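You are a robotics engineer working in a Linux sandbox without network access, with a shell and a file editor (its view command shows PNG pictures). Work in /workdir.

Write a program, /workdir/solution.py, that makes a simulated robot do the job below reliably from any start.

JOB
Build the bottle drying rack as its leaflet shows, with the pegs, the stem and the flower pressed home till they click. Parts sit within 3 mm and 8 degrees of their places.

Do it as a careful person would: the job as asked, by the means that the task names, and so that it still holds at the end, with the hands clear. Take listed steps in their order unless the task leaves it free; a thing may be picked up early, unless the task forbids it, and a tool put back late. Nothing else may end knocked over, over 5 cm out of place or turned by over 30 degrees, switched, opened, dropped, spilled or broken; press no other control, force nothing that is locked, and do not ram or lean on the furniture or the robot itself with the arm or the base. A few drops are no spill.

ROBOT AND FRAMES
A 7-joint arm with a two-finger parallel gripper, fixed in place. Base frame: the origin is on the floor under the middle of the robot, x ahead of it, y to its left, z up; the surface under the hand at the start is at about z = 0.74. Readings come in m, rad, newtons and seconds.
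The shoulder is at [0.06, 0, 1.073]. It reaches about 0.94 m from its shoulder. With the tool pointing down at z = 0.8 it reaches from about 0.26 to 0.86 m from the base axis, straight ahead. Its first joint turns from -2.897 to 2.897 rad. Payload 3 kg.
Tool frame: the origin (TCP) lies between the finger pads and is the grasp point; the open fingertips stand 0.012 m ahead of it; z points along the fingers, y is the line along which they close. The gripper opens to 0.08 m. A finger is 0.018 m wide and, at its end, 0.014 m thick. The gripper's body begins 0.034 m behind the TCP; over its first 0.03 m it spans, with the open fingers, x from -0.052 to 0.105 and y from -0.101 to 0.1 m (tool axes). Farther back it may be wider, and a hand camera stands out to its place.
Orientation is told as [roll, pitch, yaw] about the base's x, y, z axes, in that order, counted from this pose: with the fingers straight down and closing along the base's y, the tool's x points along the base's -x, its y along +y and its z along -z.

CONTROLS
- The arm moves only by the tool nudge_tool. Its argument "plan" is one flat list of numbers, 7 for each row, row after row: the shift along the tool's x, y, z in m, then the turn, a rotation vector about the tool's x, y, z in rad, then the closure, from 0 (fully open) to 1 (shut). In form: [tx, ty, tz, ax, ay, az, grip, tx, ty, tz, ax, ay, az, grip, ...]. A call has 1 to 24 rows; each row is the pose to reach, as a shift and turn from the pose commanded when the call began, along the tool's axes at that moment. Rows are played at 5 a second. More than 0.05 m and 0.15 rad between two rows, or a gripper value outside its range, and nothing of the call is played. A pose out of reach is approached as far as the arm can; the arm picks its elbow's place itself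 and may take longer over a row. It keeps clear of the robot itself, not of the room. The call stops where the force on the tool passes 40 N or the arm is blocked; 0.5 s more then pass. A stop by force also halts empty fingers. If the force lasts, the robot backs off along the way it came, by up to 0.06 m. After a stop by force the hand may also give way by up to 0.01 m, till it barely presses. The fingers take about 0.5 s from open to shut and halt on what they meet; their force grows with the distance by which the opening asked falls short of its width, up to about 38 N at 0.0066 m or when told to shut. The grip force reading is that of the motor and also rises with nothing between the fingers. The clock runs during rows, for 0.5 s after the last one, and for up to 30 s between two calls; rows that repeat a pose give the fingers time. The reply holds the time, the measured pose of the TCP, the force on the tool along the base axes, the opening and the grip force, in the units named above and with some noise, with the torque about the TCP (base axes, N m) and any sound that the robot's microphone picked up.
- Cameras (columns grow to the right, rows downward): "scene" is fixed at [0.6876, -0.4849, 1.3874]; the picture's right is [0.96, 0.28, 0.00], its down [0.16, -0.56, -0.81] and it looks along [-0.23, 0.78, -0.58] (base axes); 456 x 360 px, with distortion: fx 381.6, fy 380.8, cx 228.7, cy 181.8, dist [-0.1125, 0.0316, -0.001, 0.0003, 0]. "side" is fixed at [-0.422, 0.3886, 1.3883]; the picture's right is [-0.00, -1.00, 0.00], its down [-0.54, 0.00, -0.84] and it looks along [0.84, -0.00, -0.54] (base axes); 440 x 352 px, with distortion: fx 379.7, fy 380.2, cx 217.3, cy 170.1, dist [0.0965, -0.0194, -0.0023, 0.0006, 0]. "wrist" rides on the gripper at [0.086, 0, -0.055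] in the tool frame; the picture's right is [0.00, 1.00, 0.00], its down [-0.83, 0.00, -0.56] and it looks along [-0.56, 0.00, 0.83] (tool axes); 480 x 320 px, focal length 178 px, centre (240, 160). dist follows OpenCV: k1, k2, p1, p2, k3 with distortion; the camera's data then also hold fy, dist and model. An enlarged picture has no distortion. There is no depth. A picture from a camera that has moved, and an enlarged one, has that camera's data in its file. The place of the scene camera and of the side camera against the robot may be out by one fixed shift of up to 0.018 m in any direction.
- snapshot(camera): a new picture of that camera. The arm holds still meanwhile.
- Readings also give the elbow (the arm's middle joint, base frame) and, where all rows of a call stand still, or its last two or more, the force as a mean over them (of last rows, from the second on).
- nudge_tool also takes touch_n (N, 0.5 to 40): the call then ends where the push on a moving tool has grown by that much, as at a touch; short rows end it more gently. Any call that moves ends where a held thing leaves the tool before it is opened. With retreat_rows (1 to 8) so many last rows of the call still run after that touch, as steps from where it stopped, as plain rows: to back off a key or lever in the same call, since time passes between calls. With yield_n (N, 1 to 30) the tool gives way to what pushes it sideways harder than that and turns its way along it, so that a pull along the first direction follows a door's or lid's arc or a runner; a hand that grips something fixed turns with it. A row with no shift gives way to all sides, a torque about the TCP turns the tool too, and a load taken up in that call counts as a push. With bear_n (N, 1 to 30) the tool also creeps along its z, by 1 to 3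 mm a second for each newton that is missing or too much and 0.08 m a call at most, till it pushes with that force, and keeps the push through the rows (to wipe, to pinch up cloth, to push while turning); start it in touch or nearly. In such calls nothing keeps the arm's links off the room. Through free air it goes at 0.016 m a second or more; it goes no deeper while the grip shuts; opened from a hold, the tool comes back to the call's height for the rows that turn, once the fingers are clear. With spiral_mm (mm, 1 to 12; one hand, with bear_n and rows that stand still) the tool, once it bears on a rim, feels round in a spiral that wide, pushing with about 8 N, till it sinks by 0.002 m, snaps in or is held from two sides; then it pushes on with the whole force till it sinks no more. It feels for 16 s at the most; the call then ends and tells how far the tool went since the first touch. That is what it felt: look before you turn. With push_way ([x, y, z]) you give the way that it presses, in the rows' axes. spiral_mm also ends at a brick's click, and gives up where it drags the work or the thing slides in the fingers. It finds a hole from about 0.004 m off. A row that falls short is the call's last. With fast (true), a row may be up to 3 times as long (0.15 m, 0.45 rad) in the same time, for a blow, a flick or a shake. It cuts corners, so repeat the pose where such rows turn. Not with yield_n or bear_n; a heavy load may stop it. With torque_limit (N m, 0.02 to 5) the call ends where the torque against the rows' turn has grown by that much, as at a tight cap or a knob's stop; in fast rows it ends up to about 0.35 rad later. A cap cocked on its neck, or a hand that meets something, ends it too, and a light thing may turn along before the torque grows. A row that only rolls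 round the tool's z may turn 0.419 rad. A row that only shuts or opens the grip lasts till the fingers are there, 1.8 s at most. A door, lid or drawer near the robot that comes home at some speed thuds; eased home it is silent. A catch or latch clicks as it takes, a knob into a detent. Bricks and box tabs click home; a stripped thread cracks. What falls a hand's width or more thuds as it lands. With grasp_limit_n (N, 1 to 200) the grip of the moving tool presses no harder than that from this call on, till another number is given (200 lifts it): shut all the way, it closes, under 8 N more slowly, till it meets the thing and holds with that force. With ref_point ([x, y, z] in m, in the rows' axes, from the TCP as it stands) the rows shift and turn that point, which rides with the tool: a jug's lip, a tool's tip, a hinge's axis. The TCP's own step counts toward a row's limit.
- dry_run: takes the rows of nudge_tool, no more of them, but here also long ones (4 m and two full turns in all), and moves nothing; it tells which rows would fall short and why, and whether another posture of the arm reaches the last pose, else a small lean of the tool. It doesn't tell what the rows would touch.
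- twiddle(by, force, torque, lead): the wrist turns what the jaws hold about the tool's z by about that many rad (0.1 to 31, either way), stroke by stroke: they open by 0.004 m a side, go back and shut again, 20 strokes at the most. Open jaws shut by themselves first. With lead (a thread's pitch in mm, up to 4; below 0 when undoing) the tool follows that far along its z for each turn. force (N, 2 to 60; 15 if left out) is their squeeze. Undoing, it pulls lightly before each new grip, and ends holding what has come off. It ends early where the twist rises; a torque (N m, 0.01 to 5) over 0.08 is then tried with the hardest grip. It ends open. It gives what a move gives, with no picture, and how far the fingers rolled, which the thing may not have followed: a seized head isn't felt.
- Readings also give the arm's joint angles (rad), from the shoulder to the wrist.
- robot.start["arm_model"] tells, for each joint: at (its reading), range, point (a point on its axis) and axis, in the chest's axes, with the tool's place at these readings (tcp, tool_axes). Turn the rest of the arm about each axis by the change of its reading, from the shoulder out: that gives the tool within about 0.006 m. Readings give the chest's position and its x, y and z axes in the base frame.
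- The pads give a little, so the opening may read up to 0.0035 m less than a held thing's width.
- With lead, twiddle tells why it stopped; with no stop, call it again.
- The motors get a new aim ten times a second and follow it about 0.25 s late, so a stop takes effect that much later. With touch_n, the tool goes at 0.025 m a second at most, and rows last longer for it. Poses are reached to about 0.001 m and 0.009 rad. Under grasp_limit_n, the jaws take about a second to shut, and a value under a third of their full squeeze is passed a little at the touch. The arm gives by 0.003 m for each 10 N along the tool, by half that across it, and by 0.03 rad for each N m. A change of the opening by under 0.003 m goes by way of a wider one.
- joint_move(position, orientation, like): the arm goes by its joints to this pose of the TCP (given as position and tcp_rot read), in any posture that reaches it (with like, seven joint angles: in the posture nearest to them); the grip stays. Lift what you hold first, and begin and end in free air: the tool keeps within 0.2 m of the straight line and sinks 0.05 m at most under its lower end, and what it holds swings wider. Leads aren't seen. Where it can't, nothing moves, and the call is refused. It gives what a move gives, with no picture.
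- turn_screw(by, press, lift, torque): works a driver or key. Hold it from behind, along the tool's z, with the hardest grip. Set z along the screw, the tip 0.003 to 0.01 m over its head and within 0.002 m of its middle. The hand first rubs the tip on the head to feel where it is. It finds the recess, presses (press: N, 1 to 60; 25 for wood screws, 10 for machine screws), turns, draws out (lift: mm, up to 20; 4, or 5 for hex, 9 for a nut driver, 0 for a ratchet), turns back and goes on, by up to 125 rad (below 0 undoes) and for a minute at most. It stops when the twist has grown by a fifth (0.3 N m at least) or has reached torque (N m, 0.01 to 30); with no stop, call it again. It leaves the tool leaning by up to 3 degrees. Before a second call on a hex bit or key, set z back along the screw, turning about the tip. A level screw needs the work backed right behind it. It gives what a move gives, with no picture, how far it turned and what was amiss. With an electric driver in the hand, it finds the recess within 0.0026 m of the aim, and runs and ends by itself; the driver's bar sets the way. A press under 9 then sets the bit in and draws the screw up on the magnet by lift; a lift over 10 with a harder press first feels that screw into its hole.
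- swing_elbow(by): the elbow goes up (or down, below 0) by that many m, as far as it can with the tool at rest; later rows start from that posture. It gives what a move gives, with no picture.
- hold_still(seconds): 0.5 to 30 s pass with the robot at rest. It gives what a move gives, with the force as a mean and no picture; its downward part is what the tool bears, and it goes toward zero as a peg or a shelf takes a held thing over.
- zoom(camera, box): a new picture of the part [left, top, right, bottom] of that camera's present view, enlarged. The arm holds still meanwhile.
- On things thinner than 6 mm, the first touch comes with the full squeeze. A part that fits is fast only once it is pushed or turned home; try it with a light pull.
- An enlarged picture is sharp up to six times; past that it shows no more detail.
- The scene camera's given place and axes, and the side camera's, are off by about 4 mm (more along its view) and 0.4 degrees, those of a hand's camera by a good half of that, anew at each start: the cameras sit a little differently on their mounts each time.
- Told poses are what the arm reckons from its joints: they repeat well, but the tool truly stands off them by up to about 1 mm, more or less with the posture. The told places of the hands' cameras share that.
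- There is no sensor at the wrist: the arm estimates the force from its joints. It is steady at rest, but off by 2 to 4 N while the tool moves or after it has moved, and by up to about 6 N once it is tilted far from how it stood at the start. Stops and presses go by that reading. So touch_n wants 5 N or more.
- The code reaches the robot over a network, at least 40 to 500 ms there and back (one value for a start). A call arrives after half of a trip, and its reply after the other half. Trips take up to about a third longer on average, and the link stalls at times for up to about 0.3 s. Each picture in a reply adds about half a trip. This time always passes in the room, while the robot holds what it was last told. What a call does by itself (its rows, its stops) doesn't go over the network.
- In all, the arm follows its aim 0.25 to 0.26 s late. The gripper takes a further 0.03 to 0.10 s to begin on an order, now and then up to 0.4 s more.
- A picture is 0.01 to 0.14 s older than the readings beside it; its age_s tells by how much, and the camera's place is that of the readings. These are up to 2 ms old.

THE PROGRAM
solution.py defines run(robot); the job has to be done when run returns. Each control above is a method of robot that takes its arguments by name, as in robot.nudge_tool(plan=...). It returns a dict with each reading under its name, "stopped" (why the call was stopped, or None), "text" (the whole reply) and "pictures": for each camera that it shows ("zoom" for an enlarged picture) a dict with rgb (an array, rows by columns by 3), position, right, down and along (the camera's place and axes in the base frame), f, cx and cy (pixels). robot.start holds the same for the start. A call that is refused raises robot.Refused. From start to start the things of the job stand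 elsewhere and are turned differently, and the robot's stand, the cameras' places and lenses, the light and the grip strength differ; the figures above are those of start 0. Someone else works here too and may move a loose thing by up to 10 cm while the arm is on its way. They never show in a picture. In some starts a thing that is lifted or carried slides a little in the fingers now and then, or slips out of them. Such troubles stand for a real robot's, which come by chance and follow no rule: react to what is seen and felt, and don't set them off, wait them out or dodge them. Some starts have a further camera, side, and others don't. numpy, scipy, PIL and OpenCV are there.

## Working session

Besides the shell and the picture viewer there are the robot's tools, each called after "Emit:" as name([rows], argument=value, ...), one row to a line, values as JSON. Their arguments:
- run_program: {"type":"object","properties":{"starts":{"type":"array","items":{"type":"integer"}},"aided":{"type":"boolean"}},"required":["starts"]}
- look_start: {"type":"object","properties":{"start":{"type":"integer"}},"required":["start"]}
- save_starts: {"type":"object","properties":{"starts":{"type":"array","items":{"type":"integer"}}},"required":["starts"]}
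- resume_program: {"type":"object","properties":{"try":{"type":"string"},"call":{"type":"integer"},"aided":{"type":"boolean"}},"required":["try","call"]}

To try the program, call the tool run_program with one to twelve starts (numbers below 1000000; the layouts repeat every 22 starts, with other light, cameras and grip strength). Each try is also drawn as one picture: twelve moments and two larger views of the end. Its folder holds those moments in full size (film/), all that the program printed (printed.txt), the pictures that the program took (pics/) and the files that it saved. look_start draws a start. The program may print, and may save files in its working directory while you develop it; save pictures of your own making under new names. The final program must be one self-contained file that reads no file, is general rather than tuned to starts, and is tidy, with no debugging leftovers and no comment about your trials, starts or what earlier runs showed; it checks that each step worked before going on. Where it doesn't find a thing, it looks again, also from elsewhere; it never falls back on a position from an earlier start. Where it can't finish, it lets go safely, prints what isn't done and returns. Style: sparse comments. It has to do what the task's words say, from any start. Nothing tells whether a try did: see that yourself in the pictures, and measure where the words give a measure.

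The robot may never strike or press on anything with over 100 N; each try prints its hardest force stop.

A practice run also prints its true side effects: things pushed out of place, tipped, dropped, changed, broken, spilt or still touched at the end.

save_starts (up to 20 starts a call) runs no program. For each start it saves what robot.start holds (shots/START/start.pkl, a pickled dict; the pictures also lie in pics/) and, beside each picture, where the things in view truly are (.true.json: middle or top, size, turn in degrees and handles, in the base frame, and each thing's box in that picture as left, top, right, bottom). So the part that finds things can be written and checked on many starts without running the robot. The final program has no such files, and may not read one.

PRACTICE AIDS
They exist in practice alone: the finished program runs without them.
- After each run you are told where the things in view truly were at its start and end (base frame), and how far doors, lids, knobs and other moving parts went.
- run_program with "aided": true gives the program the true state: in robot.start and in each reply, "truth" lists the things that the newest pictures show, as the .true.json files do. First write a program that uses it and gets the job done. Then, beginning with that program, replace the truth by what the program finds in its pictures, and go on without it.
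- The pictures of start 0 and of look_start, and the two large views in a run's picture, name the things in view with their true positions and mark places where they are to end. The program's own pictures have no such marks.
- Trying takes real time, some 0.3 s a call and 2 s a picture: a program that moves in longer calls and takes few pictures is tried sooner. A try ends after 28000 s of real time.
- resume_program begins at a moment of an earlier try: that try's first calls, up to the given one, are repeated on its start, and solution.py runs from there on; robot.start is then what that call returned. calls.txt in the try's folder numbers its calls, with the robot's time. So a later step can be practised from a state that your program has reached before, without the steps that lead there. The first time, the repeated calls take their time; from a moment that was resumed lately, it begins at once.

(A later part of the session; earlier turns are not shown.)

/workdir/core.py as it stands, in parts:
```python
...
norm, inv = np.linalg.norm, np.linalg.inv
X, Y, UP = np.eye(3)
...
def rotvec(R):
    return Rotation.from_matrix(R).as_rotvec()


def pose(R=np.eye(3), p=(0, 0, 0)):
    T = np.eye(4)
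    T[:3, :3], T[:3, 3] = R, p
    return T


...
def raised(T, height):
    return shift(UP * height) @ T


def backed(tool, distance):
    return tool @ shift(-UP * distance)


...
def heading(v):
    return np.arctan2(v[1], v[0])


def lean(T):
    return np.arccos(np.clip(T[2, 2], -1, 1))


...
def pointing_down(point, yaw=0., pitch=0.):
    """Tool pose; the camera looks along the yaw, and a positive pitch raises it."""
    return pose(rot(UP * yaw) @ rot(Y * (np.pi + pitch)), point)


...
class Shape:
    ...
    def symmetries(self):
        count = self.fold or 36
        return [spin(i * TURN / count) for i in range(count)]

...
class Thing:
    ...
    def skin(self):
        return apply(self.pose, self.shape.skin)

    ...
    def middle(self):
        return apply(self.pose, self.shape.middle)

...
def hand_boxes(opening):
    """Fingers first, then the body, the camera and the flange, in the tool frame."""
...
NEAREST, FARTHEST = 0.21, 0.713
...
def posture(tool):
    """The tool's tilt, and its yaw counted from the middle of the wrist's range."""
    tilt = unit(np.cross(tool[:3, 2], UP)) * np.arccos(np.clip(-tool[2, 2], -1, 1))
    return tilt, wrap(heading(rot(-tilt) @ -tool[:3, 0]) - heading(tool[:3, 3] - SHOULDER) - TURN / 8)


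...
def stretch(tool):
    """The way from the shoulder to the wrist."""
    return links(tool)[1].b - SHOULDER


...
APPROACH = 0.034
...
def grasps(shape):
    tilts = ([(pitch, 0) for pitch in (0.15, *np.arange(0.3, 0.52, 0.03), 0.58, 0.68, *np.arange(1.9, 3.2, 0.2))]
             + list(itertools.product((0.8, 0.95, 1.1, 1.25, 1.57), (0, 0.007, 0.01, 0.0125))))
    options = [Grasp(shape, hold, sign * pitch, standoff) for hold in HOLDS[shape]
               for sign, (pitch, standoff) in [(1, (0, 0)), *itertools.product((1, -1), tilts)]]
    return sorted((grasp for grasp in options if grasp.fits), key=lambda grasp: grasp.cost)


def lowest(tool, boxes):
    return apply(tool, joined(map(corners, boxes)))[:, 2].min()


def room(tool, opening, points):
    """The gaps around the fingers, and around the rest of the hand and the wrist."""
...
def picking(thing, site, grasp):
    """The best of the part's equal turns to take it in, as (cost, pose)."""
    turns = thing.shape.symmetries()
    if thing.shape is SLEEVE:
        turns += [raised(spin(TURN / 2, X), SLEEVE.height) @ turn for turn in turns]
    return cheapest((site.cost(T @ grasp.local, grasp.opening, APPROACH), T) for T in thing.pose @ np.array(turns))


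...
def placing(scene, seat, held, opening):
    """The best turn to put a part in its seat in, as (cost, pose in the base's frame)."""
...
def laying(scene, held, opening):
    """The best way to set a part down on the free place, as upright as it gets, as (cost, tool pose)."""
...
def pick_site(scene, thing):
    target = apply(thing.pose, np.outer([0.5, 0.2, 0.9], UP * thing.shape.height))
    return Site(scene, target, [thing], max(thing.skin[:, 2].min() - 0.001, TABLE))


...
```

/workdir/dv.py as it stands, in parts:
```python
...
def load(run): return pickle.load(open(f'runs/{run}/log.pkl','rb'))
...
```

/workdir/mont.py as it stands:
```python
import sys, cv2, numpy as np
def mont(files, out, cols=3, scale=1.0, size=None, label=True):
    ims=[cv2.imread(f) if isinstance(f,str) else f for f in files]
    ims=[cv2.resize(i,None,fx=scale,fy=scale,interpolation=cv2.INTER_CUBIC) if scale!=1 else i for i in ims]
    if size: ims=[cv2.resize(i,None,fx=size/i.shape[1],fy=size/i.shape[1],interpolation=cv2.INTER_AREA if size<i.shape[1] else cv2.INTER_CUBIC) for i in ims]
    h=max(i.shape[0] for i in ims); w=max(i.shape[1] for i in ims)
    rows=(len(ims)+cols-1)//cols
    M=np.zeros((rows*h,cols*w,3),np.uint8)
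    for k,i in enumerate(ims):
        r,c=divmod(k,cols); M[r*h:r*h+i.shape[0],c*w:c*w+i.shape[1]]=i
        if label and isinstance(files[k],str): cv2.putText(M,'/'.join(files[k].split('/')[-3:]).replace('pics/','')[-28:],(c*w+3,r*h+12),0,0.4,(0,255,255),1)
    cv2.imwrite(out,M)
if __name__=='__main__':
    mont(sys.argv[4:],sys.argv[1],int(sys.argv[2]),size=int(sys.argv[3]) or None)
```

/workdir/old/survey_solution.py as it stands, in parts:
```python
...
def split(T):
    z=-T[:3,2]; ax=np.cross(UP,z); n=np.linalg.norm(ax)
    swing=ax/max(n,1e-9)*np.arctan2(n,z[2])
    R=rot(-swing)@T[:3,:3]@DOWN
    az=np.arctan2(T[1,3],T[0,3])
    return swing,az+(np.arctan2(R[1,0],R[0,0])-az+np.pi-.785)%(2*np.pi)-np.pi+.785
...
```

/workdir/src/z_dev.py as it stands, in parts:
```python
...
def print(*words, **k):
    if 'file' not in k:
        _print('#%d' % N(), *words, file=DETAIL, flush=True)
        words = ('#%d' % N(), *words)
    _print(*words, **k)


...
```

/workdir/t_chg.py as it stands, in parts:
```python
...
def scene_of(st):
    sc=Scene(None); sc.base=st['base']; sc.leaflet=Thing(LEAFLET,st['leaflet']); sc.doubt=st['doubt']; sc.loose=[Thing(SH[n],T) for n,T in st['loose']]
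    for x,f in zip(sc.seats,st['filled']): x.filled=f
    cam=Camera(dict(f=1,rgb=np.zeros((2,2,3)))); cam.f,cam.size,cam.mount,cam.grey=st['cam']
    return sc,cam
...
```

View /workdir/v/a.png

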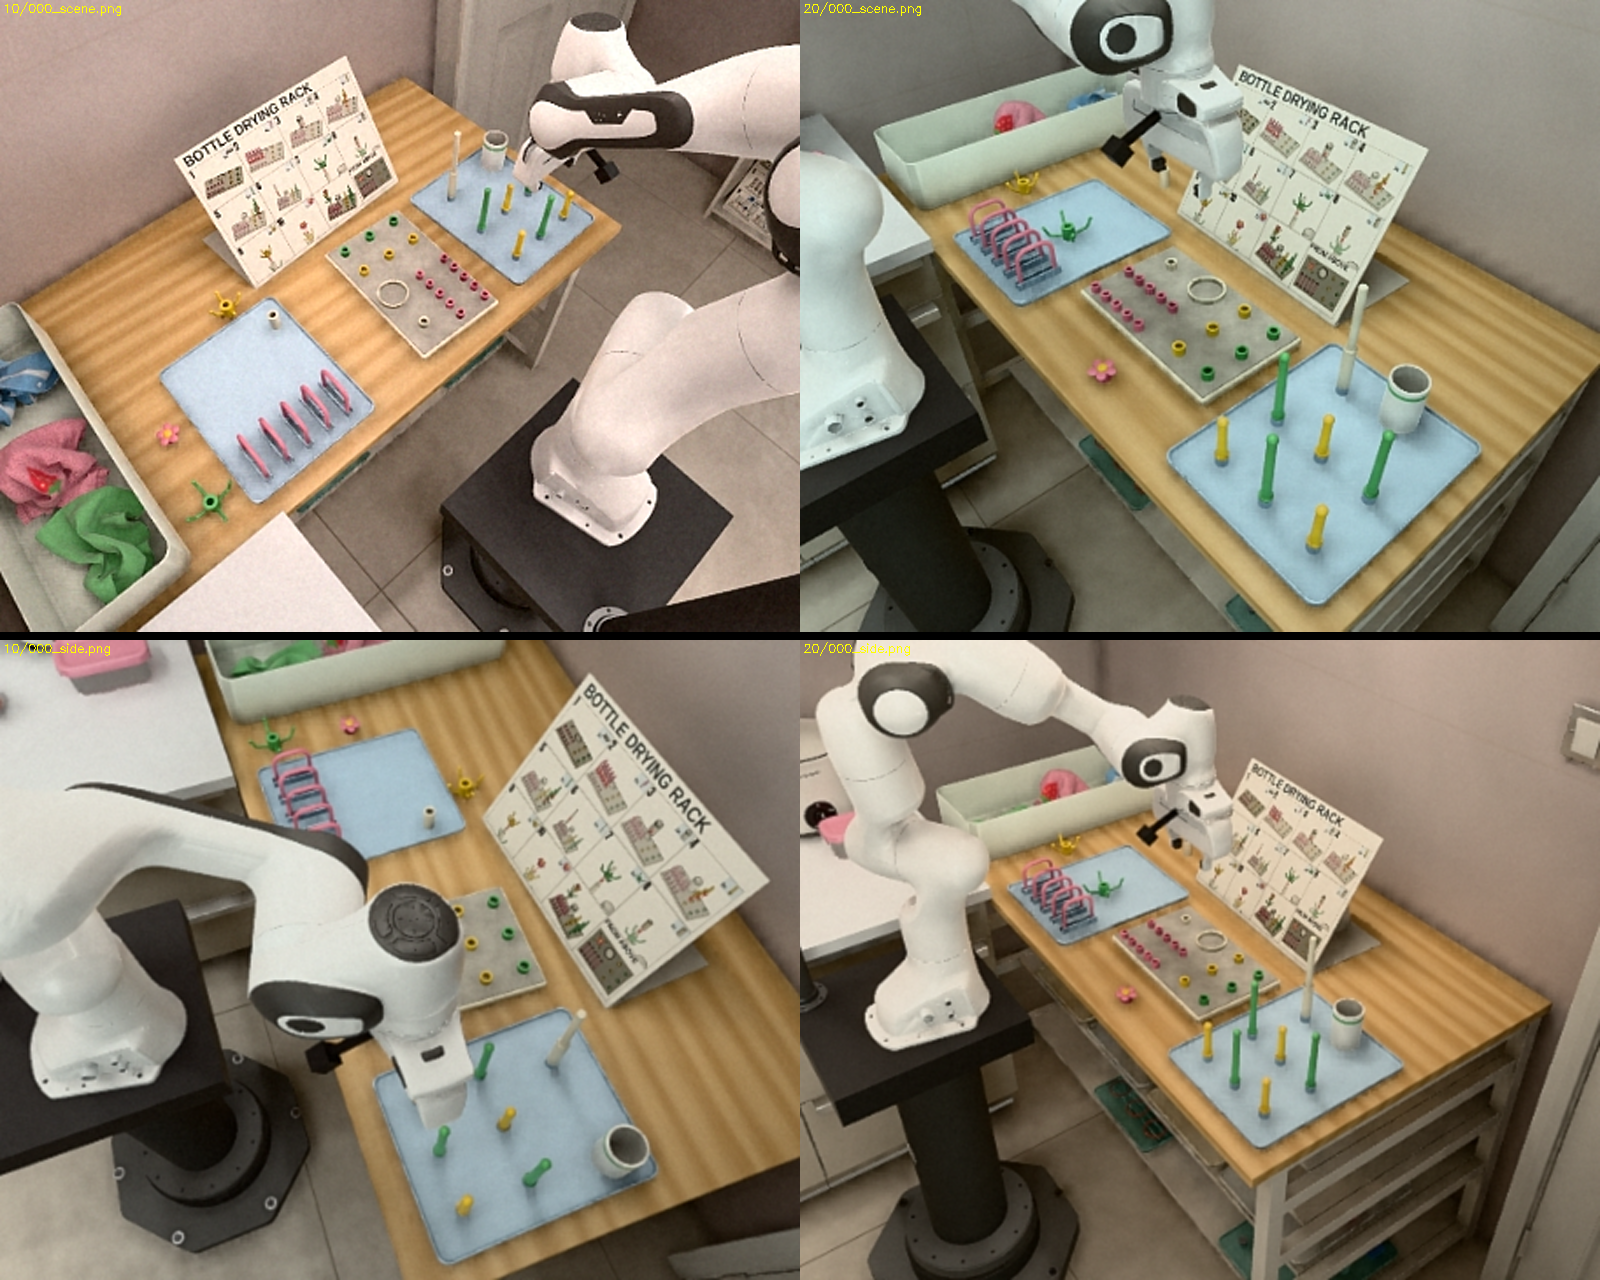

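```bash
cd /workdir && awk -F'[# ]' '($2>=133 && $2<=141)||($2>=204 && $2<=239)||($2>=306&&$2<=312)' runs/027_start42/detail.txt | grep "fit.* \(stem\|base\)" | cut -c1-130; for s in 54 56 57 55; do echo == $s; grep -v " fit[0-9]" runs/027_start$s/detail.txt | grep -v "t=[0-9]\|STATE" | sed 's/array//g; s/stretch [0-9.]* //; s/  */ /g' | cut -c1-175; done
```

```text
#136      fit403 base q 0.80 reach 0.004 d(tool) [ 0.8  0.9 -0.7] mm rot [0. 0. 0.] deg z 0.7398
#136      fit404 stem q 0.69 reach 0.003 d(tool) [-0.3  0.2  0.1] mm rot [-0.   0.3  0. ] deg z 0.8129
#138      fit405 base q 0.86 reach 0.002 d(tool) [-0.3  0.2  0.4] mm rot [-0.  0. -0.] deg z 0.7398
#138      fit406 stem q 0.70 reach 0.003 d(tool) [-0.2 -0.   0.1] mm rot [-0.   0.1  0. ] deg z 0.7850
#206      fit512 base q 0.76 reach 0.004 d(tool) [-0.2  0.5 -0.2] mm rot [ 0. -0.  0.] deg z 0.7399
#206      fit514 stem q 0.71 reach 0.002 d(tool) [ 1.6 -0.3  0.5] mm rot [-0.   0.1 -0. ] deg z 0.7607
#208      fit515 stem q 0.74 reach 0.002 d(tool) [1.1 0.  0.3] mm rot [-0.  0. -0.] deg z 0.7607
#213      fit517 stem q 0.75 reach 0.002 d(tool) [ 0.2 -0.   0. ] mm rot [-0.  0. -0.] deg z 0.7607
#218      fit519 stem q 0.74 reach 0.002 d(tool) [-0.1  0.2 -0.1] mm rot [-0. -0. -0.] deg z 0.7608
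#223      fit521 stem q 0.73 reach 0.002 d(tool) [ 0.3 -0.3  0.1] mm rot [-0.  0. -0.] deg z 0.7608
#228      fit523 stem q 0.74 reach 0.002 d(tool) [-0.2  0.1 -0.1] mm rot [-0. -0. -0.] deg z 0.7608
#233      fit525 stem q 0.74 reach 0.002 d(tool) [ 0.1 -0.1 -0. ] mm rot [-0.  0. -0.] deg z 0.7609
#308      fit708 base q 0.81 reach 0.004 d(tool) [ 0.1  0.2 -0.1] mm rot [ 0.  -0.   0.1] deg z 0.7402
#308      fit710 stem q 0.63 reach 0.002 d(tool) [-0.4 -0.4 -0.1] mm rot [ 0.  0. -0.] deg z 0.7611
#310      fit711 stem q 0.67 reach 0.002 d(tool) [-0.7  0.2 -0.1] mm rot [ 0.  0. -0.] deg z 0.7613
== 54
#-1 PLAN [12, 13, 14, 15, 16] {12: 0.7762995838103826, 13: 0.9264350462134288, 14: 0.8451980664678831, 15: 0.9768463104273295, 16: 0.652854169482062}
#39 stem at [ 0.6324 -0.2762 0.7458] lean 0 wrist -0.78 tilt 0.00 room [0.0997 0.0898] grasp [0. 0. 0.174] 0.00 later 0.00 0.8s
#51 DROPPED stem [ 0.4877 -0.0799 0.9871] width 0.0
#51 stem: test drop
#79 examined stem [ 0.5361 -0.0656 0.776 ] 0.75 (([ 0.5754, -0.1101, 0.768 ]), 87)
#79 stem at [ 0.5754 -0.1101 0.768 ] lean 87 wrist 1.53 tilt 0.73 room [0.006 0.0326] grasp [0. 0. 0.174] 0.76 later 0.09 2.8s
#95 entered 0.0136 of 0.012 False [-1.3, 0.1, 0.7]
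#96 spiral 0.0021 True
#97 after 0.002 [-0.5, 3.1, -0.1]
#99 wide ring at [0.4127 0.5019 0.7393] lean 1 wrist -0.90 tilt 0.01 room [0.0586 0.0161] grasp [0. 0. 0.029] 0.00 later 0.00 0.3s
#104 wide ring: stopped in row 3: the force on the tool passed its limit at 40 N (the readings are from after the stop); the commanded pose is now the measured one
#126 wide ring at [0.4128 0.5012 0.74 ] lean 0 wrist -0.89 tilt 0.00 room [0.059 0.0174] grasp [0. 0. 0.029] 0.00 later 0.00 0.3s
#139 DROPPED wide ring [0.4251 0.0384 1.0173] width 0.0
#139 wide ring: test drop
#168 examined wide ring [0.4204 0.0734 0.7597] 0.84 (([0.4204, 0.07 , 0.7422]), 11)
#168 wide ring at [0.4204 0.07 0.7422] lean 11 wrist -2.61 tilt 0.19 room [0.0115 0.0159] grasp [0. 0. 0.029] 0.00 later 0.00 0.3s
#184 entered 0.0886 of 0.104 False [1.9, -0.1, -1.4]
#188 inspected wide ring 0.82 [ 1.5 0.5 -0.4 0. 0.1 -0.1]
#188 sleeve at [0.6267 0.2131 0.7442] lean 1 wrist -0.72 tilt 0.01 room [0.0629 0.0543] grasp [0. 0. 0.034] 0.00 later 0.00 0.2s
#200 DROPPED sleeve [0.4706 0.0504 1.0228] width 0.0
#200 sleeve: test drop
#229 examined sleeve [0.4934 0.0804 0.768 ] 0.68 (([0.497 , 0.0815, 0.7396]), 0)
#229 sleeve at [0.497 0.0815 0.7396] lean 0 wrist -2.51 tilt 0.30 room [0.0183 0.0161] grasp [0. 0. 0.034] 0.08 later 0.01 4.7s
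#232 sleeve: the sleeve has been moved
#262 examined sleeve [0.4934 0.0804 0.764 ] 0.67 (([0.4972, 0.0818, 0.7796]), 180)
#262 sleeve at [0.4972 0.0817 0.7396] lean 0 wrist -2.51 tilt 0.30 room [0.0184 0.0159] grasp [0. 0. 0.034] 0.08 later 0.01 4.8s
#265 sleeve: the sleeve has been moved
#295 examined sleeve [0.4931 0.0774 0.772 ] 0.66 (([0.4971, 0.082 , 0.7394]), 0)
#295 sleeve at [0.4971 0.082 0.7394] lean 0 wrist -2.51 tilt 0.30 room [0.0185 0.0156] grasp [0. 0. 0.034] 0.08 later 0.01 4.4s
#298 sleeve: the sleeve has been moved
#328 examined sleeve [0.4931 0.0774 0.776 ] 0.66 (([0.4971, 0.0819, 0.7395]), 0)
#328 sleeve at [0.4971 0.0819 0.7395] lean 0 wrist -2.51 tilt 0.30 room [0.0184 0.0158] grasp [0. 0. 0.034] 0.08 later 0.01 4.9s
#331 sleeve: the sleeve has been moved
#331 GIVEN UP the sleeve could not be fitted
#334 narrow ring at [0.7201 0.2648 0.7401] lean 0 wrist -1.98 tilt 0.01 room [0.0485 0.0264] grasp [0. 0. 0.029] 0.00 later 0.00 0.1s
#349 DROPPED narrow ring [0.4417 0.0165 1.1199] width 0.0
#349 narrow ring: test drop
#378 examined narrow ring [0.5692 0.1452 0.752 ] 0.73 (([0.5638, 0.1333, 0.7502]), 60)
#378 narrow ring at [0.5638 0.1333 0.7502] lean 60 wrist 0.11 tilt 0.69 room [0.0803 0.0221] grasp [0. 0. 0.029] 0.11 later 0.02 0.1s
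#393 entered 0.0373 of 0.038 False [0.1, 1.7, 1.2]
#398 entered 0.0369 of 0.038 False [1.1, 1.5, 2.7]
#403 entered 0.0371 of 0.038 False [-0.3, 2.5, 1.7]
#408 entered 0.0227 of 0.038 False [0.0, 1.6, -0.7]
#412 inspected narrow ring 0.14 [ -2.6 -2.8 -6.4 4. -14.2 6.7]
#412 narrow ring: the narrow ring is not in its seat
#422 inspected narrow ring 0.05 [-0.2 0.3 -0.1 2.1 -0.3 0.9]
#449 examined narrow ring [0.4531 0.009 0.848 ] 0.21 (([ 0.4649, -0.0055, 0.8424]), 35)
#457 examined narrow ring [0.3286 0.5732 0.856 ] 0.06 (([0.334 , 0.6189, 0.7909]), 171)
#465 examined narrow ring [ 0.4517 -0.1265 0.744 ] 0.02 (([ 0.4515, -0.1258, 0.7252]), 3)
#475 examined narrow ring [0.3298 0.6768 0.7673] 0.06 (([0.3265, 0.6312, 0.7861]), 146)
#483 examined narrow ring [0.749 0.1359 0.7819] 0.11 (([0.7512, 0.1394, 0.788 ]), 86)
#510 examined narrow ring [0.3331 0.6494 0.7673] 0.06 (([0.3251, 0.6367, 0.8058]), 161)
#518 examined narrow ring [ 0.454 -0.0599 0.7667] 0.07 (([ 0.4601, -0.0017, 0.7713]), 116)
#526 examined narrow ring [0.749 0.1359 0.7819] 0.11 (([0.7504, 0.1406, 0.7905]), 87)
#534 examined narrow ring [0.3983 0.0348 0.7819] 0.07 (([0.4428, 0.0678, 0.8119]), 87)
#534 narrow ring: no narrow ring is within reach
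#544 inspected narrow ring 0.06 [ 0.3 -0.1 0.7 -0.2 0.5 2.2]
#564 ENOUGH time
#564 calls 565 real 2005 s sim 1517.1 {'nudge_tool': 1292, 'snapshot': 147, 'zoom': 87, 'joint_move': 14}
== 56
#-1 PLAN [12, 13, 14, 15, 16] {12: 0.6979876717089354, 13: 0.8593434905687725, 14: 0.9781908254329093, 15: 0.9922331954054515, 16: 0.9007668780036344}
#39 stem at [ 0.6288 -0.3769 0.746 ] lean 0 wrist -0.74 tilt 0.00 room [0.098 0.0916] grasp [0. 0. 0.174] 0.00 later 0.00 0.6s
#51 DROPPED stem [ 0.6199 -0.1408 0.9871] width 0.0
#51 stem: test drop
#79 examined stem [ 0.5973 -0.1812 0.776 ] 0.77 (([ 0.6045, -0.206 , 0.7696]), 90)
#79 stem: no stem is within reach
#110 examined stem [0.3614 0.4908 0.835 ] 0.36 (([0.4804, 0.3558, 1.1204]), 157)
#118 examined stem [ 0.5872 -0.1394 0.776 ] 0.76 (([ 0.6048, -0.2063, 0.7682]), 90)
#118 stem: no stem is within reach
#146 examined stem [ 0.5973 -0.1812 0.776 ] 0.78 (([ 0.6045, -0.2056, 0.7689]), 90)
#146 stem: no stem is within reach
#174 examined stem [ 0.5872 -0.1394 0.776 ] 0.77 (([ 0.6047, -0.2061, 0.7683]), 90)
#174 stem: no stem is within reach
#174 GIVEN UP the stem could not be fitted
#174 Traceback (most recent call last):
 File "solution.py", line 1888, in run
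 b.fill(seat)
 ~~~~~~^^^^^^
 File "solution.py", line 1628, in fill
 raise Setback(f'the {seat.shape.name} could not be fitted')
<run_path>.Setback: the stem could not be fitted

#174 calls 175 real 599 s sim 423.2 {'nudge_tool': 305, 'snapshot': 52, 'zoom': 22, 'joint_move': 5}
== 57
#-1 PLAN [0, 1, 5, 6, 9] {0: 0.3618837311181021, 1: 0.4486892946928793, 5: 0.3159690280309191, 6: 0.9114216937205293, 9: 0.3215780866940122}
#39 hoop at [0.1808 0.3555 0.7435] lean 3 wrist -1.24 tilt 0.05 room [0.0124 0.0327] grasp [0. 0. 0.073] 0.00 later 0.01 0.6s
#51 DROPPED hoop [0.2885 0.2985 0.8856] width 0.0
#51 hoop: test drop
#80 examined hoop [0.2645 0.1996 0.764 ] 0.86 (([0.2849, 0.2297, 0.7599]), 100)
#80 hoop at [0.1485 0.3869 0.7443] lean 3 wrist -1.35 tilt 0.06 room [0.0123 0.0331] grasp [0. 0. 0.073] 0.00 later 0.01 0.1s
#95 entered -0.0022 of 0.0132 False [-0.7, 2.4, -0.8]
#99 inspected hoop 0.75 [-0.2 0.2 -0.8 -1. 0.5 1. ]
#101 inspected hoop 0.79 [-0.2 -0. -1. -0.6 0.4 1. ]
#101 hoop at [0.1195 0.4179 0.7441] lean 1 wrist -1.43 tilt 0.02 room [0.0116 0.0316] grasp [0. 0. 0.073] 0.00 later 0.59 0.6s
#113 DROPPED hoop [0.2636 0.312 0.9258] width 0.0
#113 hoop: test drop
#144 examined hoop [0.2645 0.1996 0.764 ] 0.85 (([0.285 , 0.2298, 0.7593]), 100)
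#152 examined hoop [0.3071 0.4096 0.752 ] 0.86 (([0.327 , 0.4526, 0.7531]), 96)
#152 hoop at [0.0851 0.4511 0.7447] lean 4 wrist -1.51 tilt 0.06 room [0.0127 0.034 ] grasp [0. 0. 0.073] 0.00 later 0.59 0.5s
#167 entered -0.0014 of 0.0132 False [1.3, -1.2, -1.4]
#171 inspected hoop 0.76 [ 0.2 -0. -0.4 -1. -3.6 -0.1]
#176 inspected hoop 0.81 [-0.1 0.2 -1. -0.3 1.1 1.1]
#178 inspected hoop 0.81 [-0.1 0.1 -0.7 -0.1 1.1 1.1]
#178 pot at [0.7877 0.2802 0.7405] lean 1 wrist 0.10 tilt 0.13 room [0.063 0.0364] grasp [0. 0. 0.066] 0.03 later 0.01 1.9s
#191 DROPPED pot [0.6569 0.2808 0.9229] width 0.0
#191 pot: test drop
#222 examined hoop [0.2645 0.1996 0.764 ] 0.86 (([0.285 , 0.2298, 0.7598]), 100)
#230 examined hoop [0.3071 0.4096 0.752 ] 0.86 (([0.3272, 0.4525, 0.7522]), 95)
#238 examined pot [0.5804 0.2368 0.772 ] 0.71 (([0.5358, 0.2037, 0.7651]), 89)
#238 pot at [0.5358 0.2037 0.7651] lean 89 wrist -0.42 tilt 0.78 room [0.0081 0.0198] grasp [0. 0. 0.066] 0.76 later 0.12 4.9s
#253 entered -0.0005 of 0.0092 False [1.1, 0.4, 3.6]
#256 inspected pot 0.75 [ 1. -0.3 -0.8 -1.6 0. 0. ]
#256 short peg at [0.5126 0.0084 0.7449] lean 0 wrist -0.95 tilt 0.00 room [0.0485 0.0218] grasp [0. 0. 0.065] 0.00 later 0.02 1.1s
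#270 DROPPED short peg [0.5073 0.2409 0.8776] width 0.0
#270 short peg: test drop
#299 examined hoop [0.3077 0.403 0.756 ] 0.86 (([0.3272, 0.4526, 0.7525]), 96)
#307 examined hoop [0.2645 0.1996 0.764 ] 0.86 (([0.2849, 0.2297, 0.7599]), 100)
#315 examined short peg [0.6383 0.2516 0.748 ] 0.75 (([0.6515, 0.2386, 0.7482]), 92)
#315 short peg at [0.6413 0.022 0.7445] lean 1 wrist 0.78 tilt 0.02 room [0.0429 0.0192] grasp [0. 0. 0.065] 0.00 later 0.02 2.4s
#330 entered 0.0026 of 0.012 False [0.1, -0.9, -4.1]
#331 pressed 0.0003 True [-5.2, -4.0, 13.3]
#334 tall peg at [0.5837 0.0789 0.7437] lean 0 wrist -0.38 tilt 0.00 room [0.0845 0.0538] grasp [0. 0. 0.11] 0.00 later 0.00 0.3s
#345 DROPPED tall peg [0.5736 0.1525 0.9225] width 0.0
#345 tall peg: test drop
#374 examined hoop [0.3071 0.4096 0.752 ] 0.86 (([0.327 , 0.4526, 0.7533]), 96)
#382 examined hoop [0.2645 0.1996 0.764 ] 0.85 (([0.2848, 0.2299, 0.759 ]), 99)
#390 examined short peg [0.6383 0.2516 0.748 ] 0.75 (([0.6515, 0.2386, 0.7483]), 92)
#397 examined tall peg [0.6005 0.1646 0.756 ] 0.73 (([0.6152, 0.1251, 0.7622]), 98)
#397 tall peg at [ 0.5698 -0.0482 0.7441] lean 0 wrist -0.83 tilt 0.00 room [0.0538 0.0686] grasp [0. 0. 0.11] 0.00 later 0.00 0.2s
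#411 entered 0.0013 of 0.012 False [0.8, 0.1, -6.9]
#412 pressed -0.0004 True [-2.2, -1.7, 7.3]
#415 built
#415 calls 416 real 1419 s sim 1000.9 {'nudge_tool': 896, 'snapshot': 76, 'zoom': 62, 'joint_move': 6}
== 55
#-1 PLAN [0, 1, 5, 6, 9] {0: 0.5362043462255205, 1: 0.47354249376076946, 5: 0.41005131739308726, 6: 0.3577018076371427, 9: 0.8084730986420121}
#39 hoop at [0.3781 0.2254 0.7449] lean 3 wrist -1.40 tilt 0.05 room [0.0125 0.0327] grasp [0. 0. 0.073] 0.00 later 0.01 0.7s
#51 DROPPED hoop [0.4376 0.0663 0.8858] width 0.0
#51 hoop: test drop
#80 examined hoop [0.4035 0.0563 0.76 ] 0.76 (([0.4127, 0.1171, 0.7529]), 90)
#80 hoop at [0.3788 0.268 0.7437] lean 2 wrist -1.48 tilt 0.03 room [0.0124 0.0322] grasp [0. 0. 0.073] 0.00 later 0.01 0.1s
#95 entered -0.0022 of 0.0132 False [0.8, 0.3, 0.2]
#99 inspected hoop 0.76 [-0. 0.1 -1.3 -0.3 0. 1.1]
#101 inspected hoop 0.81 [ 0.4 0.2 -0.6 0.2 -0.2 1.3]
#101 hoop at [0.379 0.316 0.7432] lean 3 wrist -1.56 tilt 0.06 room [0.0126 0.0334] grasp [0. 0. 0.073] 0.00 later 0.58 0.7s
#113 DROPPED hoop [0.4206 0.1161 0.9418] width 0.0
#113 hoop: test drop
#142 examined hoop [0.4405 0.0974 0.76 ] 0.78 (([0.4122, 0.1171, 0.7524]), 90)
#150 examined hoop [0.4065 0.0562 0.756 ] 0.35 (([0.4015, 0.1101, 0.7486]), 72)
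#158 examined hoop [0.3617 0.0663 0.756 ] 0.59 (([0.4668, 0.0918, 0.7937]), 118)
#166 examined hoop [0.4385 0.1395 0.7861] 0.72 (([0.4849, 0.0867, 0.7666]), 109)
#166 hoop at [0.3788 0.3619 0.744 ] lean 5 wrist -1.63 tilt 0.08 room [0.0125 0.0349] grasp [0. 0. 0.073] 0.00 later 0.58 0.5s
#181 entered 0.0012 of 0.0132 False [-0.3, -0.7, 6.8]
#187 inspected hoop 0.81 [ 0.1 0.1 -1.2 0. 0.1 1.1]
#189 inspected hoop 0.82 [-0.1 0.1 -0.3 0.4 0.2 0.8]
#189 pot at [ 0.6029 -0.3551 0.7437] lean 1 wrist 1.69 tilt 0.30 room [0.0557 0.027 ] grasp [0. 0. 0.066] 0.08 later 0.01 1.9s
#202 DROPPED pot [ 0.5333 -0.196 1.0344] width 0.0
#202 pot: test drop
#231 examined hoop [0.4405 0.0974 0.76 ] 0.8 (([0.484 , 0.0862, 0.7685]), 110)
#239 examined hoop [0.4095 0.0591 0.756 ] 0.8 (([0.4128, 0.1172, 0.7514]), 88)
#247 examined pot [ 0.4414 -0.2357 0.772 ] 0.59 (([ 0.3954, -0.2496, 0.7695]), 90)
#255 examined pot [ 0.3956 -0.1446 0.789 ] 0.34 (([ 0.4839, -0.2504, 0.721 ]), 33)
#263 examined pot [ 0.7258 -0.2096 0.794 ] 0.4 (([ 0.7143, -0.0775, 0.8185]), 93)
#271 examined pot [0.9742 0.6997 0.789 ] 0.19 (([0.908 , 0.6547, 0.7971]), 177)
#279 examined pot [ 0.3208 -0.0137 0.789 ] 0.25 (([ 0.3324, -0.0073, 0.8248]), 170)
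#279 pot at [ 0.3954 -0.2496 0.7695] lean 90 wrist 0.04 tilt 0.34 room [0.0138 0.0078] grasp [0. 0. 0.005] 1.92 later 3.35 3.2s
#292 pot: a pot had to be laid down elsewhere
#323 examined hoop [0.4405 0.0974 0.76 ] 0.77 (([0.4124, 0.1171, 0.7529]), 90)
#331 examined hoop [0.4065 0.0562 0.756 ] 0.35 (([0.4011, 0.1094, 0.7495]), 72)
#339 examined hoop [0.3646 0.0632 0.756 ] 0.62 (([0.4677, 0.0913, 0.7928]), 117)
#347 examined pot [0.5333 0.3352 0.776 ] 0.56 (([0.5543, 0.3491, 0.7686]), 90)
#355 examined pot [ 0.7056 -0.2301 0.748 ] 0.44 (([ 0.7383, -0.2148, 0.7602]), 89)
#363 examined pot [0.2695 0.3506 0.856 ] 0.26 (([0.2084, 0.3859, 0.7938]), 171)
#371 examined pot [ 0.3956 -0.1446 0.789 ] 0.26 (([ 0.3939, -0.144 , 0.7595]), 170)
#379 examined pot [0.9764 0.7007 0.7908] 0.37 (([0.9339, 0.7525, 0.82 ]), 138)
#379 pot at [0.5543 0.3491 0.7686] lean 90 wrist 2.33 tilt 0.89 room [0.0519 0.0125] grasp [0. 0. 0.066] 0.35 later 0.03 3.6s
#397 entered -0.0002 of 0.0092 False [2.3, -0.2, 1.6]
#400 inspected pot 0.76 [-0.3 -0.1 -1. 0. 0.1 0. ]
#400 short peg at [ 0.4631 -0.3479 0.7453] lean 1 wrist 0.78 tilt 0.01 room [0.0455 0.0227] grasp [0. 0. 0.065] 0.00 later 0.02 1.3s
#415 DROPPED short peg [ 0.5017 -0.2292 0.9665] width 0.0
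#415 short peg: test drop
#444 examined hoop [0.4405 0.0974 0.756 ] 0.78 (([0.4127, 0.1172, 0.7527]), 89)
#452 examined hoop [0.4065 0.0562 0.756 ] 0.38 (([0.4197, 0.1122, 0.784 ]), 77)
#460 examined hoop [0.4898 0.1502 0.752 ] 0.66 (([0.4846, 0.0867, 0.7681]), 109)
#468 examined short peg [ 0.4925 -0.2534 0.7835] 0.78 (([ 0.4926, -0.2543, 0.7433]), 0)
#468 short peg at [ 0.3639 -0.2666 0.7413] lean 1 wrist -0.96 tilt 0.15 room [0.0473 0.0297] grasp [0. 0. 0.065] 0.03 later 0.04 1.2s
#483 entered 0.002 of 0.012 False [0.4, -1.7, -3.8]
#484 pressed -0.0001 True [-0.5, -0.7, 2.3]
#485 after -0.0001 [0.4, -0.8, 1.7]
#487 tall peg at [ 0.4612 -0.4276 0.7434] lean 0 wrist -1.21 tilt 0.00 room [0.0645 0.0501] grasp [0. 0. 0.11] 0.00 later 0.00 0.4s
#500 DROPPED tall peg [ 0.5898 -0.0854 0.9626] width 0.0
#500 tall peg: test drop
#529 examined hoop [0.4405 0.0974 0.76 ] 0.83 (([0.4126, 0.1173, 0.7529]), 89)
#537 examined hoop [0.4065 0.0562 0.756 ] 0.43 (([0.4549, 0.0465, 0.7439]), 47)
#545 examined hoop [0.3617 0.0663 0.756 ] 0.57 (([0.4687, 0.0913, 0.791 ]), 118)
#553 examined tall peg [ 0.636 -0.1324 0.744 ] 0.64 (([ 0.6261, -0.1501, 0.7486]), 91)
#553 tall peg at [ 0.3628 -0.3459 0.7434] lean 0 wrist -0.13 tilt 0.00 room [0.0464 0.0591] grasp [0. 0. 0.11] 0.00 later 0.00 0.2s
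#567 entered 0.0004 of 0.012 True [1.0, 0.2, 2.0]
#568 after 0.0004 [0.3, -0.3, 2.2]
#570 ENOUGH time
#570 calls 571 real 2101 s sim 1500.5 {'nudge_tool': 1302, 'snapshot': 84, 'zoom': 98, 'joint_move': 5}
```

```bash
cd /workdir && grep "^#20[68]" runs/027_start42/detail.txt | cut -c1-120; grep "^#3\(89\|9[0-9]\)\|^#40[0-8]" runs/027_start54/detail.txt | cut -c1-120 | grep fit; f=$(grep "^#229.*fit.*sleeve q 0.68" runs/027_start54/detail.txt | tail -1 | sed "s/.*fit\([0-9]*\).*/\1/"); g=$(grep "^#391.*fit.*stem" runs/027_start54/detail.txt | tail -1 | sed "s/.*fit\([0-9]*\).*/\1/"); python3 mont.py v/a.png 2 900 runs/027_start42/fits/{514,515}.jpg runs/027_start54/fits/{$f,$g}.jpg
```

```text
#206      fit512 base q 0.76 reach 0.004 d(tool) [-0.2  0.5 -0.2] mm rot [ 0. -0.  0.] deg z 0.7399
#206      fit513 wide ring q 0.77 reach 0.003 d(tool) [-0.2 -0.4 -0.1] mm rot [-0.  -0.2  0.1] deg z 0.9876
#206      fit514 stem q 0.71 reach 0.002 d(tool) [ 1.6 -0.3  0.5] mm rot [-0.   0.1 -0. ] deg z 0.7607
#208      fit515 stem q 0.74 reach 0.002 d(tool) [1.1 0.  0.3] mm rot [-0.  0. -0.] deg z 0.7607
#208      fit516 wide ring q 0.76 reach 0.003 d(tool) [0.2 0.2 0.1] mm rot [ 0.   0.1 -0.1] deg z 0.9699
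#389      fit356 base q 0.84 reach 0.004 d(tool) [-0.  -0.1  0.1] mm rot [-0.   0.  -0.1] deg z 0.7401
#389      fit357 narrow ring q 0.60 reach 0.003 d(tool) [0.2 1.  0.2] mm rot [0.3 0.  0.4] deg z 0.9890
#389      fit358 narrow ring q 0.62 reach 0.007 d(tool) [ 0.6  0.9 -0.1] mm rot [ 0.9 -0.   2.1] deg z 0.9891
#389      fit359 narrow ring q 0.63 reach 0.003 d(tool) [0.  0.1 0. ] mm rot [-0.   0.1 -0.2] deg z 0.9891
#389      fit360 narrow ring q 0.61 reach 0.014 d(tool) [ 0.6  0.9 -0.1] mm rot [ 1.  -0.   2.5] deg z 0.9891
#389      fit361 narrow ring q 0.63 reach 0.003 d(tool) [-0.1  0.1  0. ] mm rot [-0.   0.  -0.3] deg z 0.9891
#389      fit362 narrow ring q 0.47 reach 0.024 d(tool) [-2.8  0.6  4.1] mm rot [-0.6  0.9 -1.4] deg z 0.9865
#389      fit363 narrow ring q 0.49 reach 0.003 d(tool) [-0.   0.1  0. ] mm rot [-0.1 -0.1 -0.1] deg z 0.9865
#389      fit364 stem q 0.61 reach 0.002 d(tool) [ 0.3 -0.1 -0.2] mm rot [-0.  0.  0.] deg z 0.7612
#391      fit365 stem q 0.74 reach 0.002 d(tool) [-0.9 -0.   0. ] mm rot [-0.  0.  0.] deg z 0.7615
#391      fit366 narrow ring q 0.74 reach 0.003 d(tool) [ 0.4  0.6 -0.8] mm rot [ 0.3 -0.2  0.5] deg z 0.9716
#396      fit367 stem q 0.65 reach 0.002 d(tool) [ 0.1 -0.2 -0.1] mm rot [-0.  0.  0.] deg z 0.7616
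#396      fit368 narrow ring q 0.70 reach 0.003 d(tool) [ 0.2 -0.3 -0.2] mm rot [-0.   0.5 -0.2] deg z 0.9714
#401      fit369 stem q 0.76 reach 0.002 d(tool) [-0.1 -0.  -0.1] mm rot [-0. -0.  0.] deg z 0.7617
#401      fit370 narrow ring q 0.73 reach 0.003 d(tool) [0.2 0.1 0.1] mm rot [ 0.1 -0.2  0.1] deg z 0.9711
#406      fit371 stem q 0.72 reach 0.002 d(tool) [-0.1  0.1 -0.1] mm rot [-0. -0.  0.] deg z 0.7618
#406      fit372 narrow ring q 0.75 reach 0.003 d(tool) [ 0.  -0.1 -0.1] mm rot [ 0.1 -0.1  0. ] deg z 0.9716
```

View /workdir/v/a.png

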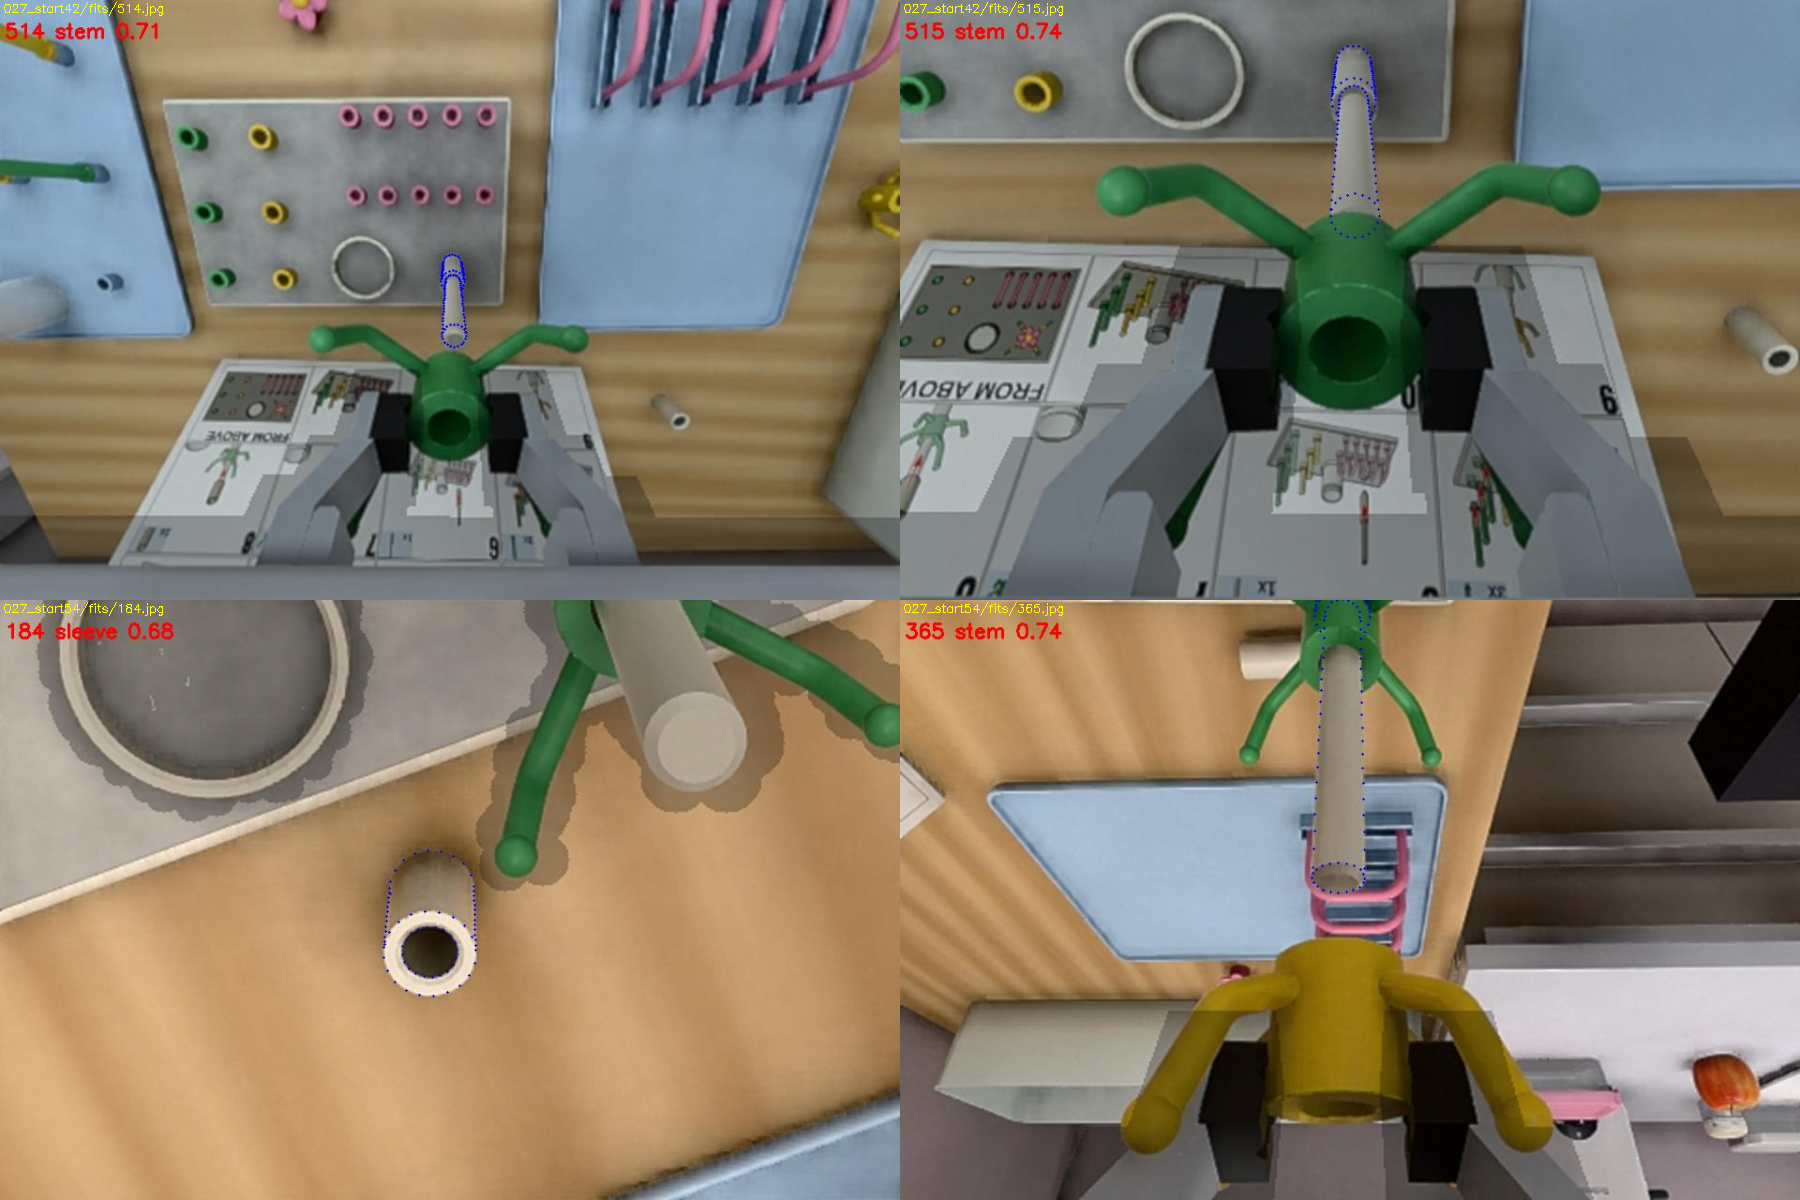

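```bash
cd /workdir && cat > t_why.py <<'E'
from t_chg import *
from collections import Counter
def why(site,tool,opening):
    tilt,yaw=posture(tool)
    if abs(yaw)>2.65: return 'yaw'
    if norm(tilt)>1.3: return 'tilt'
    if lowest(tool,hand_boxes(opening)[:6])<site.floor: return 'floor'
    if max(norm(stretch(T)) for T in (tool,raised(tool,.12)))>FARTHEST: return 'far'
    if norm(stretch(tool)[:2])<NEAREST: return 'near'
    g=np.array([room(T,opening,site.points) for T in [tool,backed(tool,APPROACH)]]).min(0)
    return 'finger%d'%(g[0]*1e3) if g[0]<.0004 else 'body%d'%(g[1]*1e3) if g[1]<.001 else 'ok'
def pitch(g): return rotvec(inv(pointing_down(0,heading(np.cross(g.local[:3,1],UP))))[:3,:3]@g.local[:3,:3])[1]
def case(run,n):
    S=pickle.load(open(f'runs/{run}/states.pkl','rb')); st=S[n][1]; sc,cam=scene_of(st); sc.free=st['free']; return sc
if __name__=='__main__':
 for a in sys.argv[1:]:
  run,n=a.split(':'); sc=case(run,int(n))
  for th in [t for t in sc.loose if lean(t.pose)>.5]:
    seat=next(s for s in sc.seats if s.shape is th.shape and not s.filled); site=pick_site(sc,th); t0=time.time()
    print('==',a,th.shape.name,th.middle.round(3),th.pose[:3,2].round(2),'low %.3f'%th.skin[:,2].min())
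    ok=[]; C=Counter()
    for g in grasps(th.shape):
        c,T=picking(th,site,g)
        if c<np.inf: ok.append((g,c))
        else: C.update(w for w in (why(site,th.pose@t@g.local,g.opening) for t in th.shape.symmetries()) if w not in('tilt','yaw'))
    print('   fails',C.most_common(9),len(ok),'%.0fs'%(time.time()-t0))
    for g,c in sorted(ok,key=lambda x:-abs(pitch(x[0])))[:3]+ok[:2]:
        print('   ',g.point,'p %.2f g %.2f pick %.2f place %.2f lay %.2f'%(pitch(g),g.cost,c,placing(sc,seat,inv(g.local),g.loosened)[0],laying(sc,Thing(th.shape,inv(g.local)),g.opening)[0]))
E
timeout 570 python3 t_why.py 027_start56:79 027_start57:397 027_start55:553 027_start42:580
```

```text
== 027_start56:79 stem [ 0.584 -0.114  0.769] [-0.22  0.97 -0.  ] low 0.760
   fails [('floor', 1736), ('finger-6', 62), ('finger-3', 34), ('finger-4', 32), ('finger-2', 29), ('finger-7', 28), ('finger-5', 24), ('finger-1', 4), ('finger0', 4)] 0 2s
== 027_start57:397 hoop [0.339 0.417 0.75 ] [ 0.32 -0.94 -0.1 ] low 0.740
   fails [('floor', 56), ('body-37', 4), ('body-18', 3), ('body-36', 2), ('body-44', 1), ('body-31', 1), ('body-41', 1), ('body-28', 1), ('body-10', 1)] 1 0s
    [ 0.    -0.033  0.05 ] p 1.57 g 1.82 pick 0.49 place inf lay 3.67
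    [ 0.    -0.033  0.05 ] p 1.57 g 1.82 pick 0.49 place inf lay 3.67
== 027_start57:397 hoop [0.248 0.234 0.753] [-0.98  0.12 -0.16] low 0.739
   fails [('floor', 111), ('near', 30)] 0 0s
== 027_start57:397 short peg [0.622 0.268 0.747] [-0.71  0.7  -0.04] low 0.738
   fails [('floor', 1434), ('body-2', 10), ('body-26', 7), ('body-12', 6), ('body-20', 4), ('body-27', 2), ('body-24', 2), ('body-40', 1), ('body-38', 1)] 4 1s
    [0.    0.    0.065] p 1.57 g 0.92 pick 0.31 place inf lay 3.67
    [0.    0.    0.065] p -1.57 g 0.92 pick 0.27 place inf lay 3.83
    [0.    0.    0.048] p 1.57 g 1.07 pick 0.31 place inf lay 3.67
    [0.    0.    0.065] p 1.57 g 0.92 pick 0.31 place inf lay 3.67
    [0.    0.    0.065] p -1.57 g 0.92 pick 0.27 place inf lay 3.83
== 027_start57:397 tall peg [0.594 0.185 0.753] [-0.33  0.94 -0.14] low 0.738
   fails [('floor', 913), ('body-27', 9), ('body-18', 5), ('body-14', 5), ('body-33', 4), ('body-26', 4), ('body-17', 4), ('body-24', 3), ('body-15', 3)] 15 1s
    [0.   0.   0.11] p 1.57 g 0.75 pick 0.70 place inf lay 3.67
    [0.   0.   0.11] p -1.57 g 0.75 pick 0.61 place inf lay 3.70
    [0.   0.   0.11] p 1.57 g 0.84 pick 0.70 place inf lay 3.68
    [0.   0.   0.11] p 1.57 g 0.75 pick 0.70 place inf lay 3.67
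    [0.   0.   0.11] p -1.57 g 0.75 pick 0.61 place inf lay 3.70
== 027_start55:553 hoop [0.389 0.087 0.753] [-0.62 -0.79  0.01] low 0.738
   fails [('floor', 64), ('near', 16), ('finger-7', 6), ('finger-6', 1)] 0 0s
== 027_start55:553 hoop [0.458 0.123 0.773] [-0.29  0.84 -0.46] low 0.737
   fails [('floor', 89), ('body-24', 4), ('body-7', 4), ('body-29', 2), ('body-14', 2), ('body-5', 2), ('body-25', 2), ('body-20', 2), ('body-10', 2)] 0 0s
== 027_start55:553 tall peg [ 0.658 -0.094  0.747] [ 0.5   0.87 -0.03] low 0.738
   fails [('floor', 844), ('finger-4', 9), ('finger0', 6), ('finger-6', 4), ('finger-5', 1), ('finger-3', 1), ('finger-2', 1), ('body-26', 1), ('body-16', 1)] 0 1s
== 027_start42:580 flower [ 0.531 -0.054  0.774] [-0.07  0.92  0.38] low 0.757
   fails [('floor', 456), ('finger-7', 46), ('finger-6', 16), ('finger-2', 14), ('finger-1', 4), ('finger-4', 2), ('finger-3', 2)] 0 1s
```

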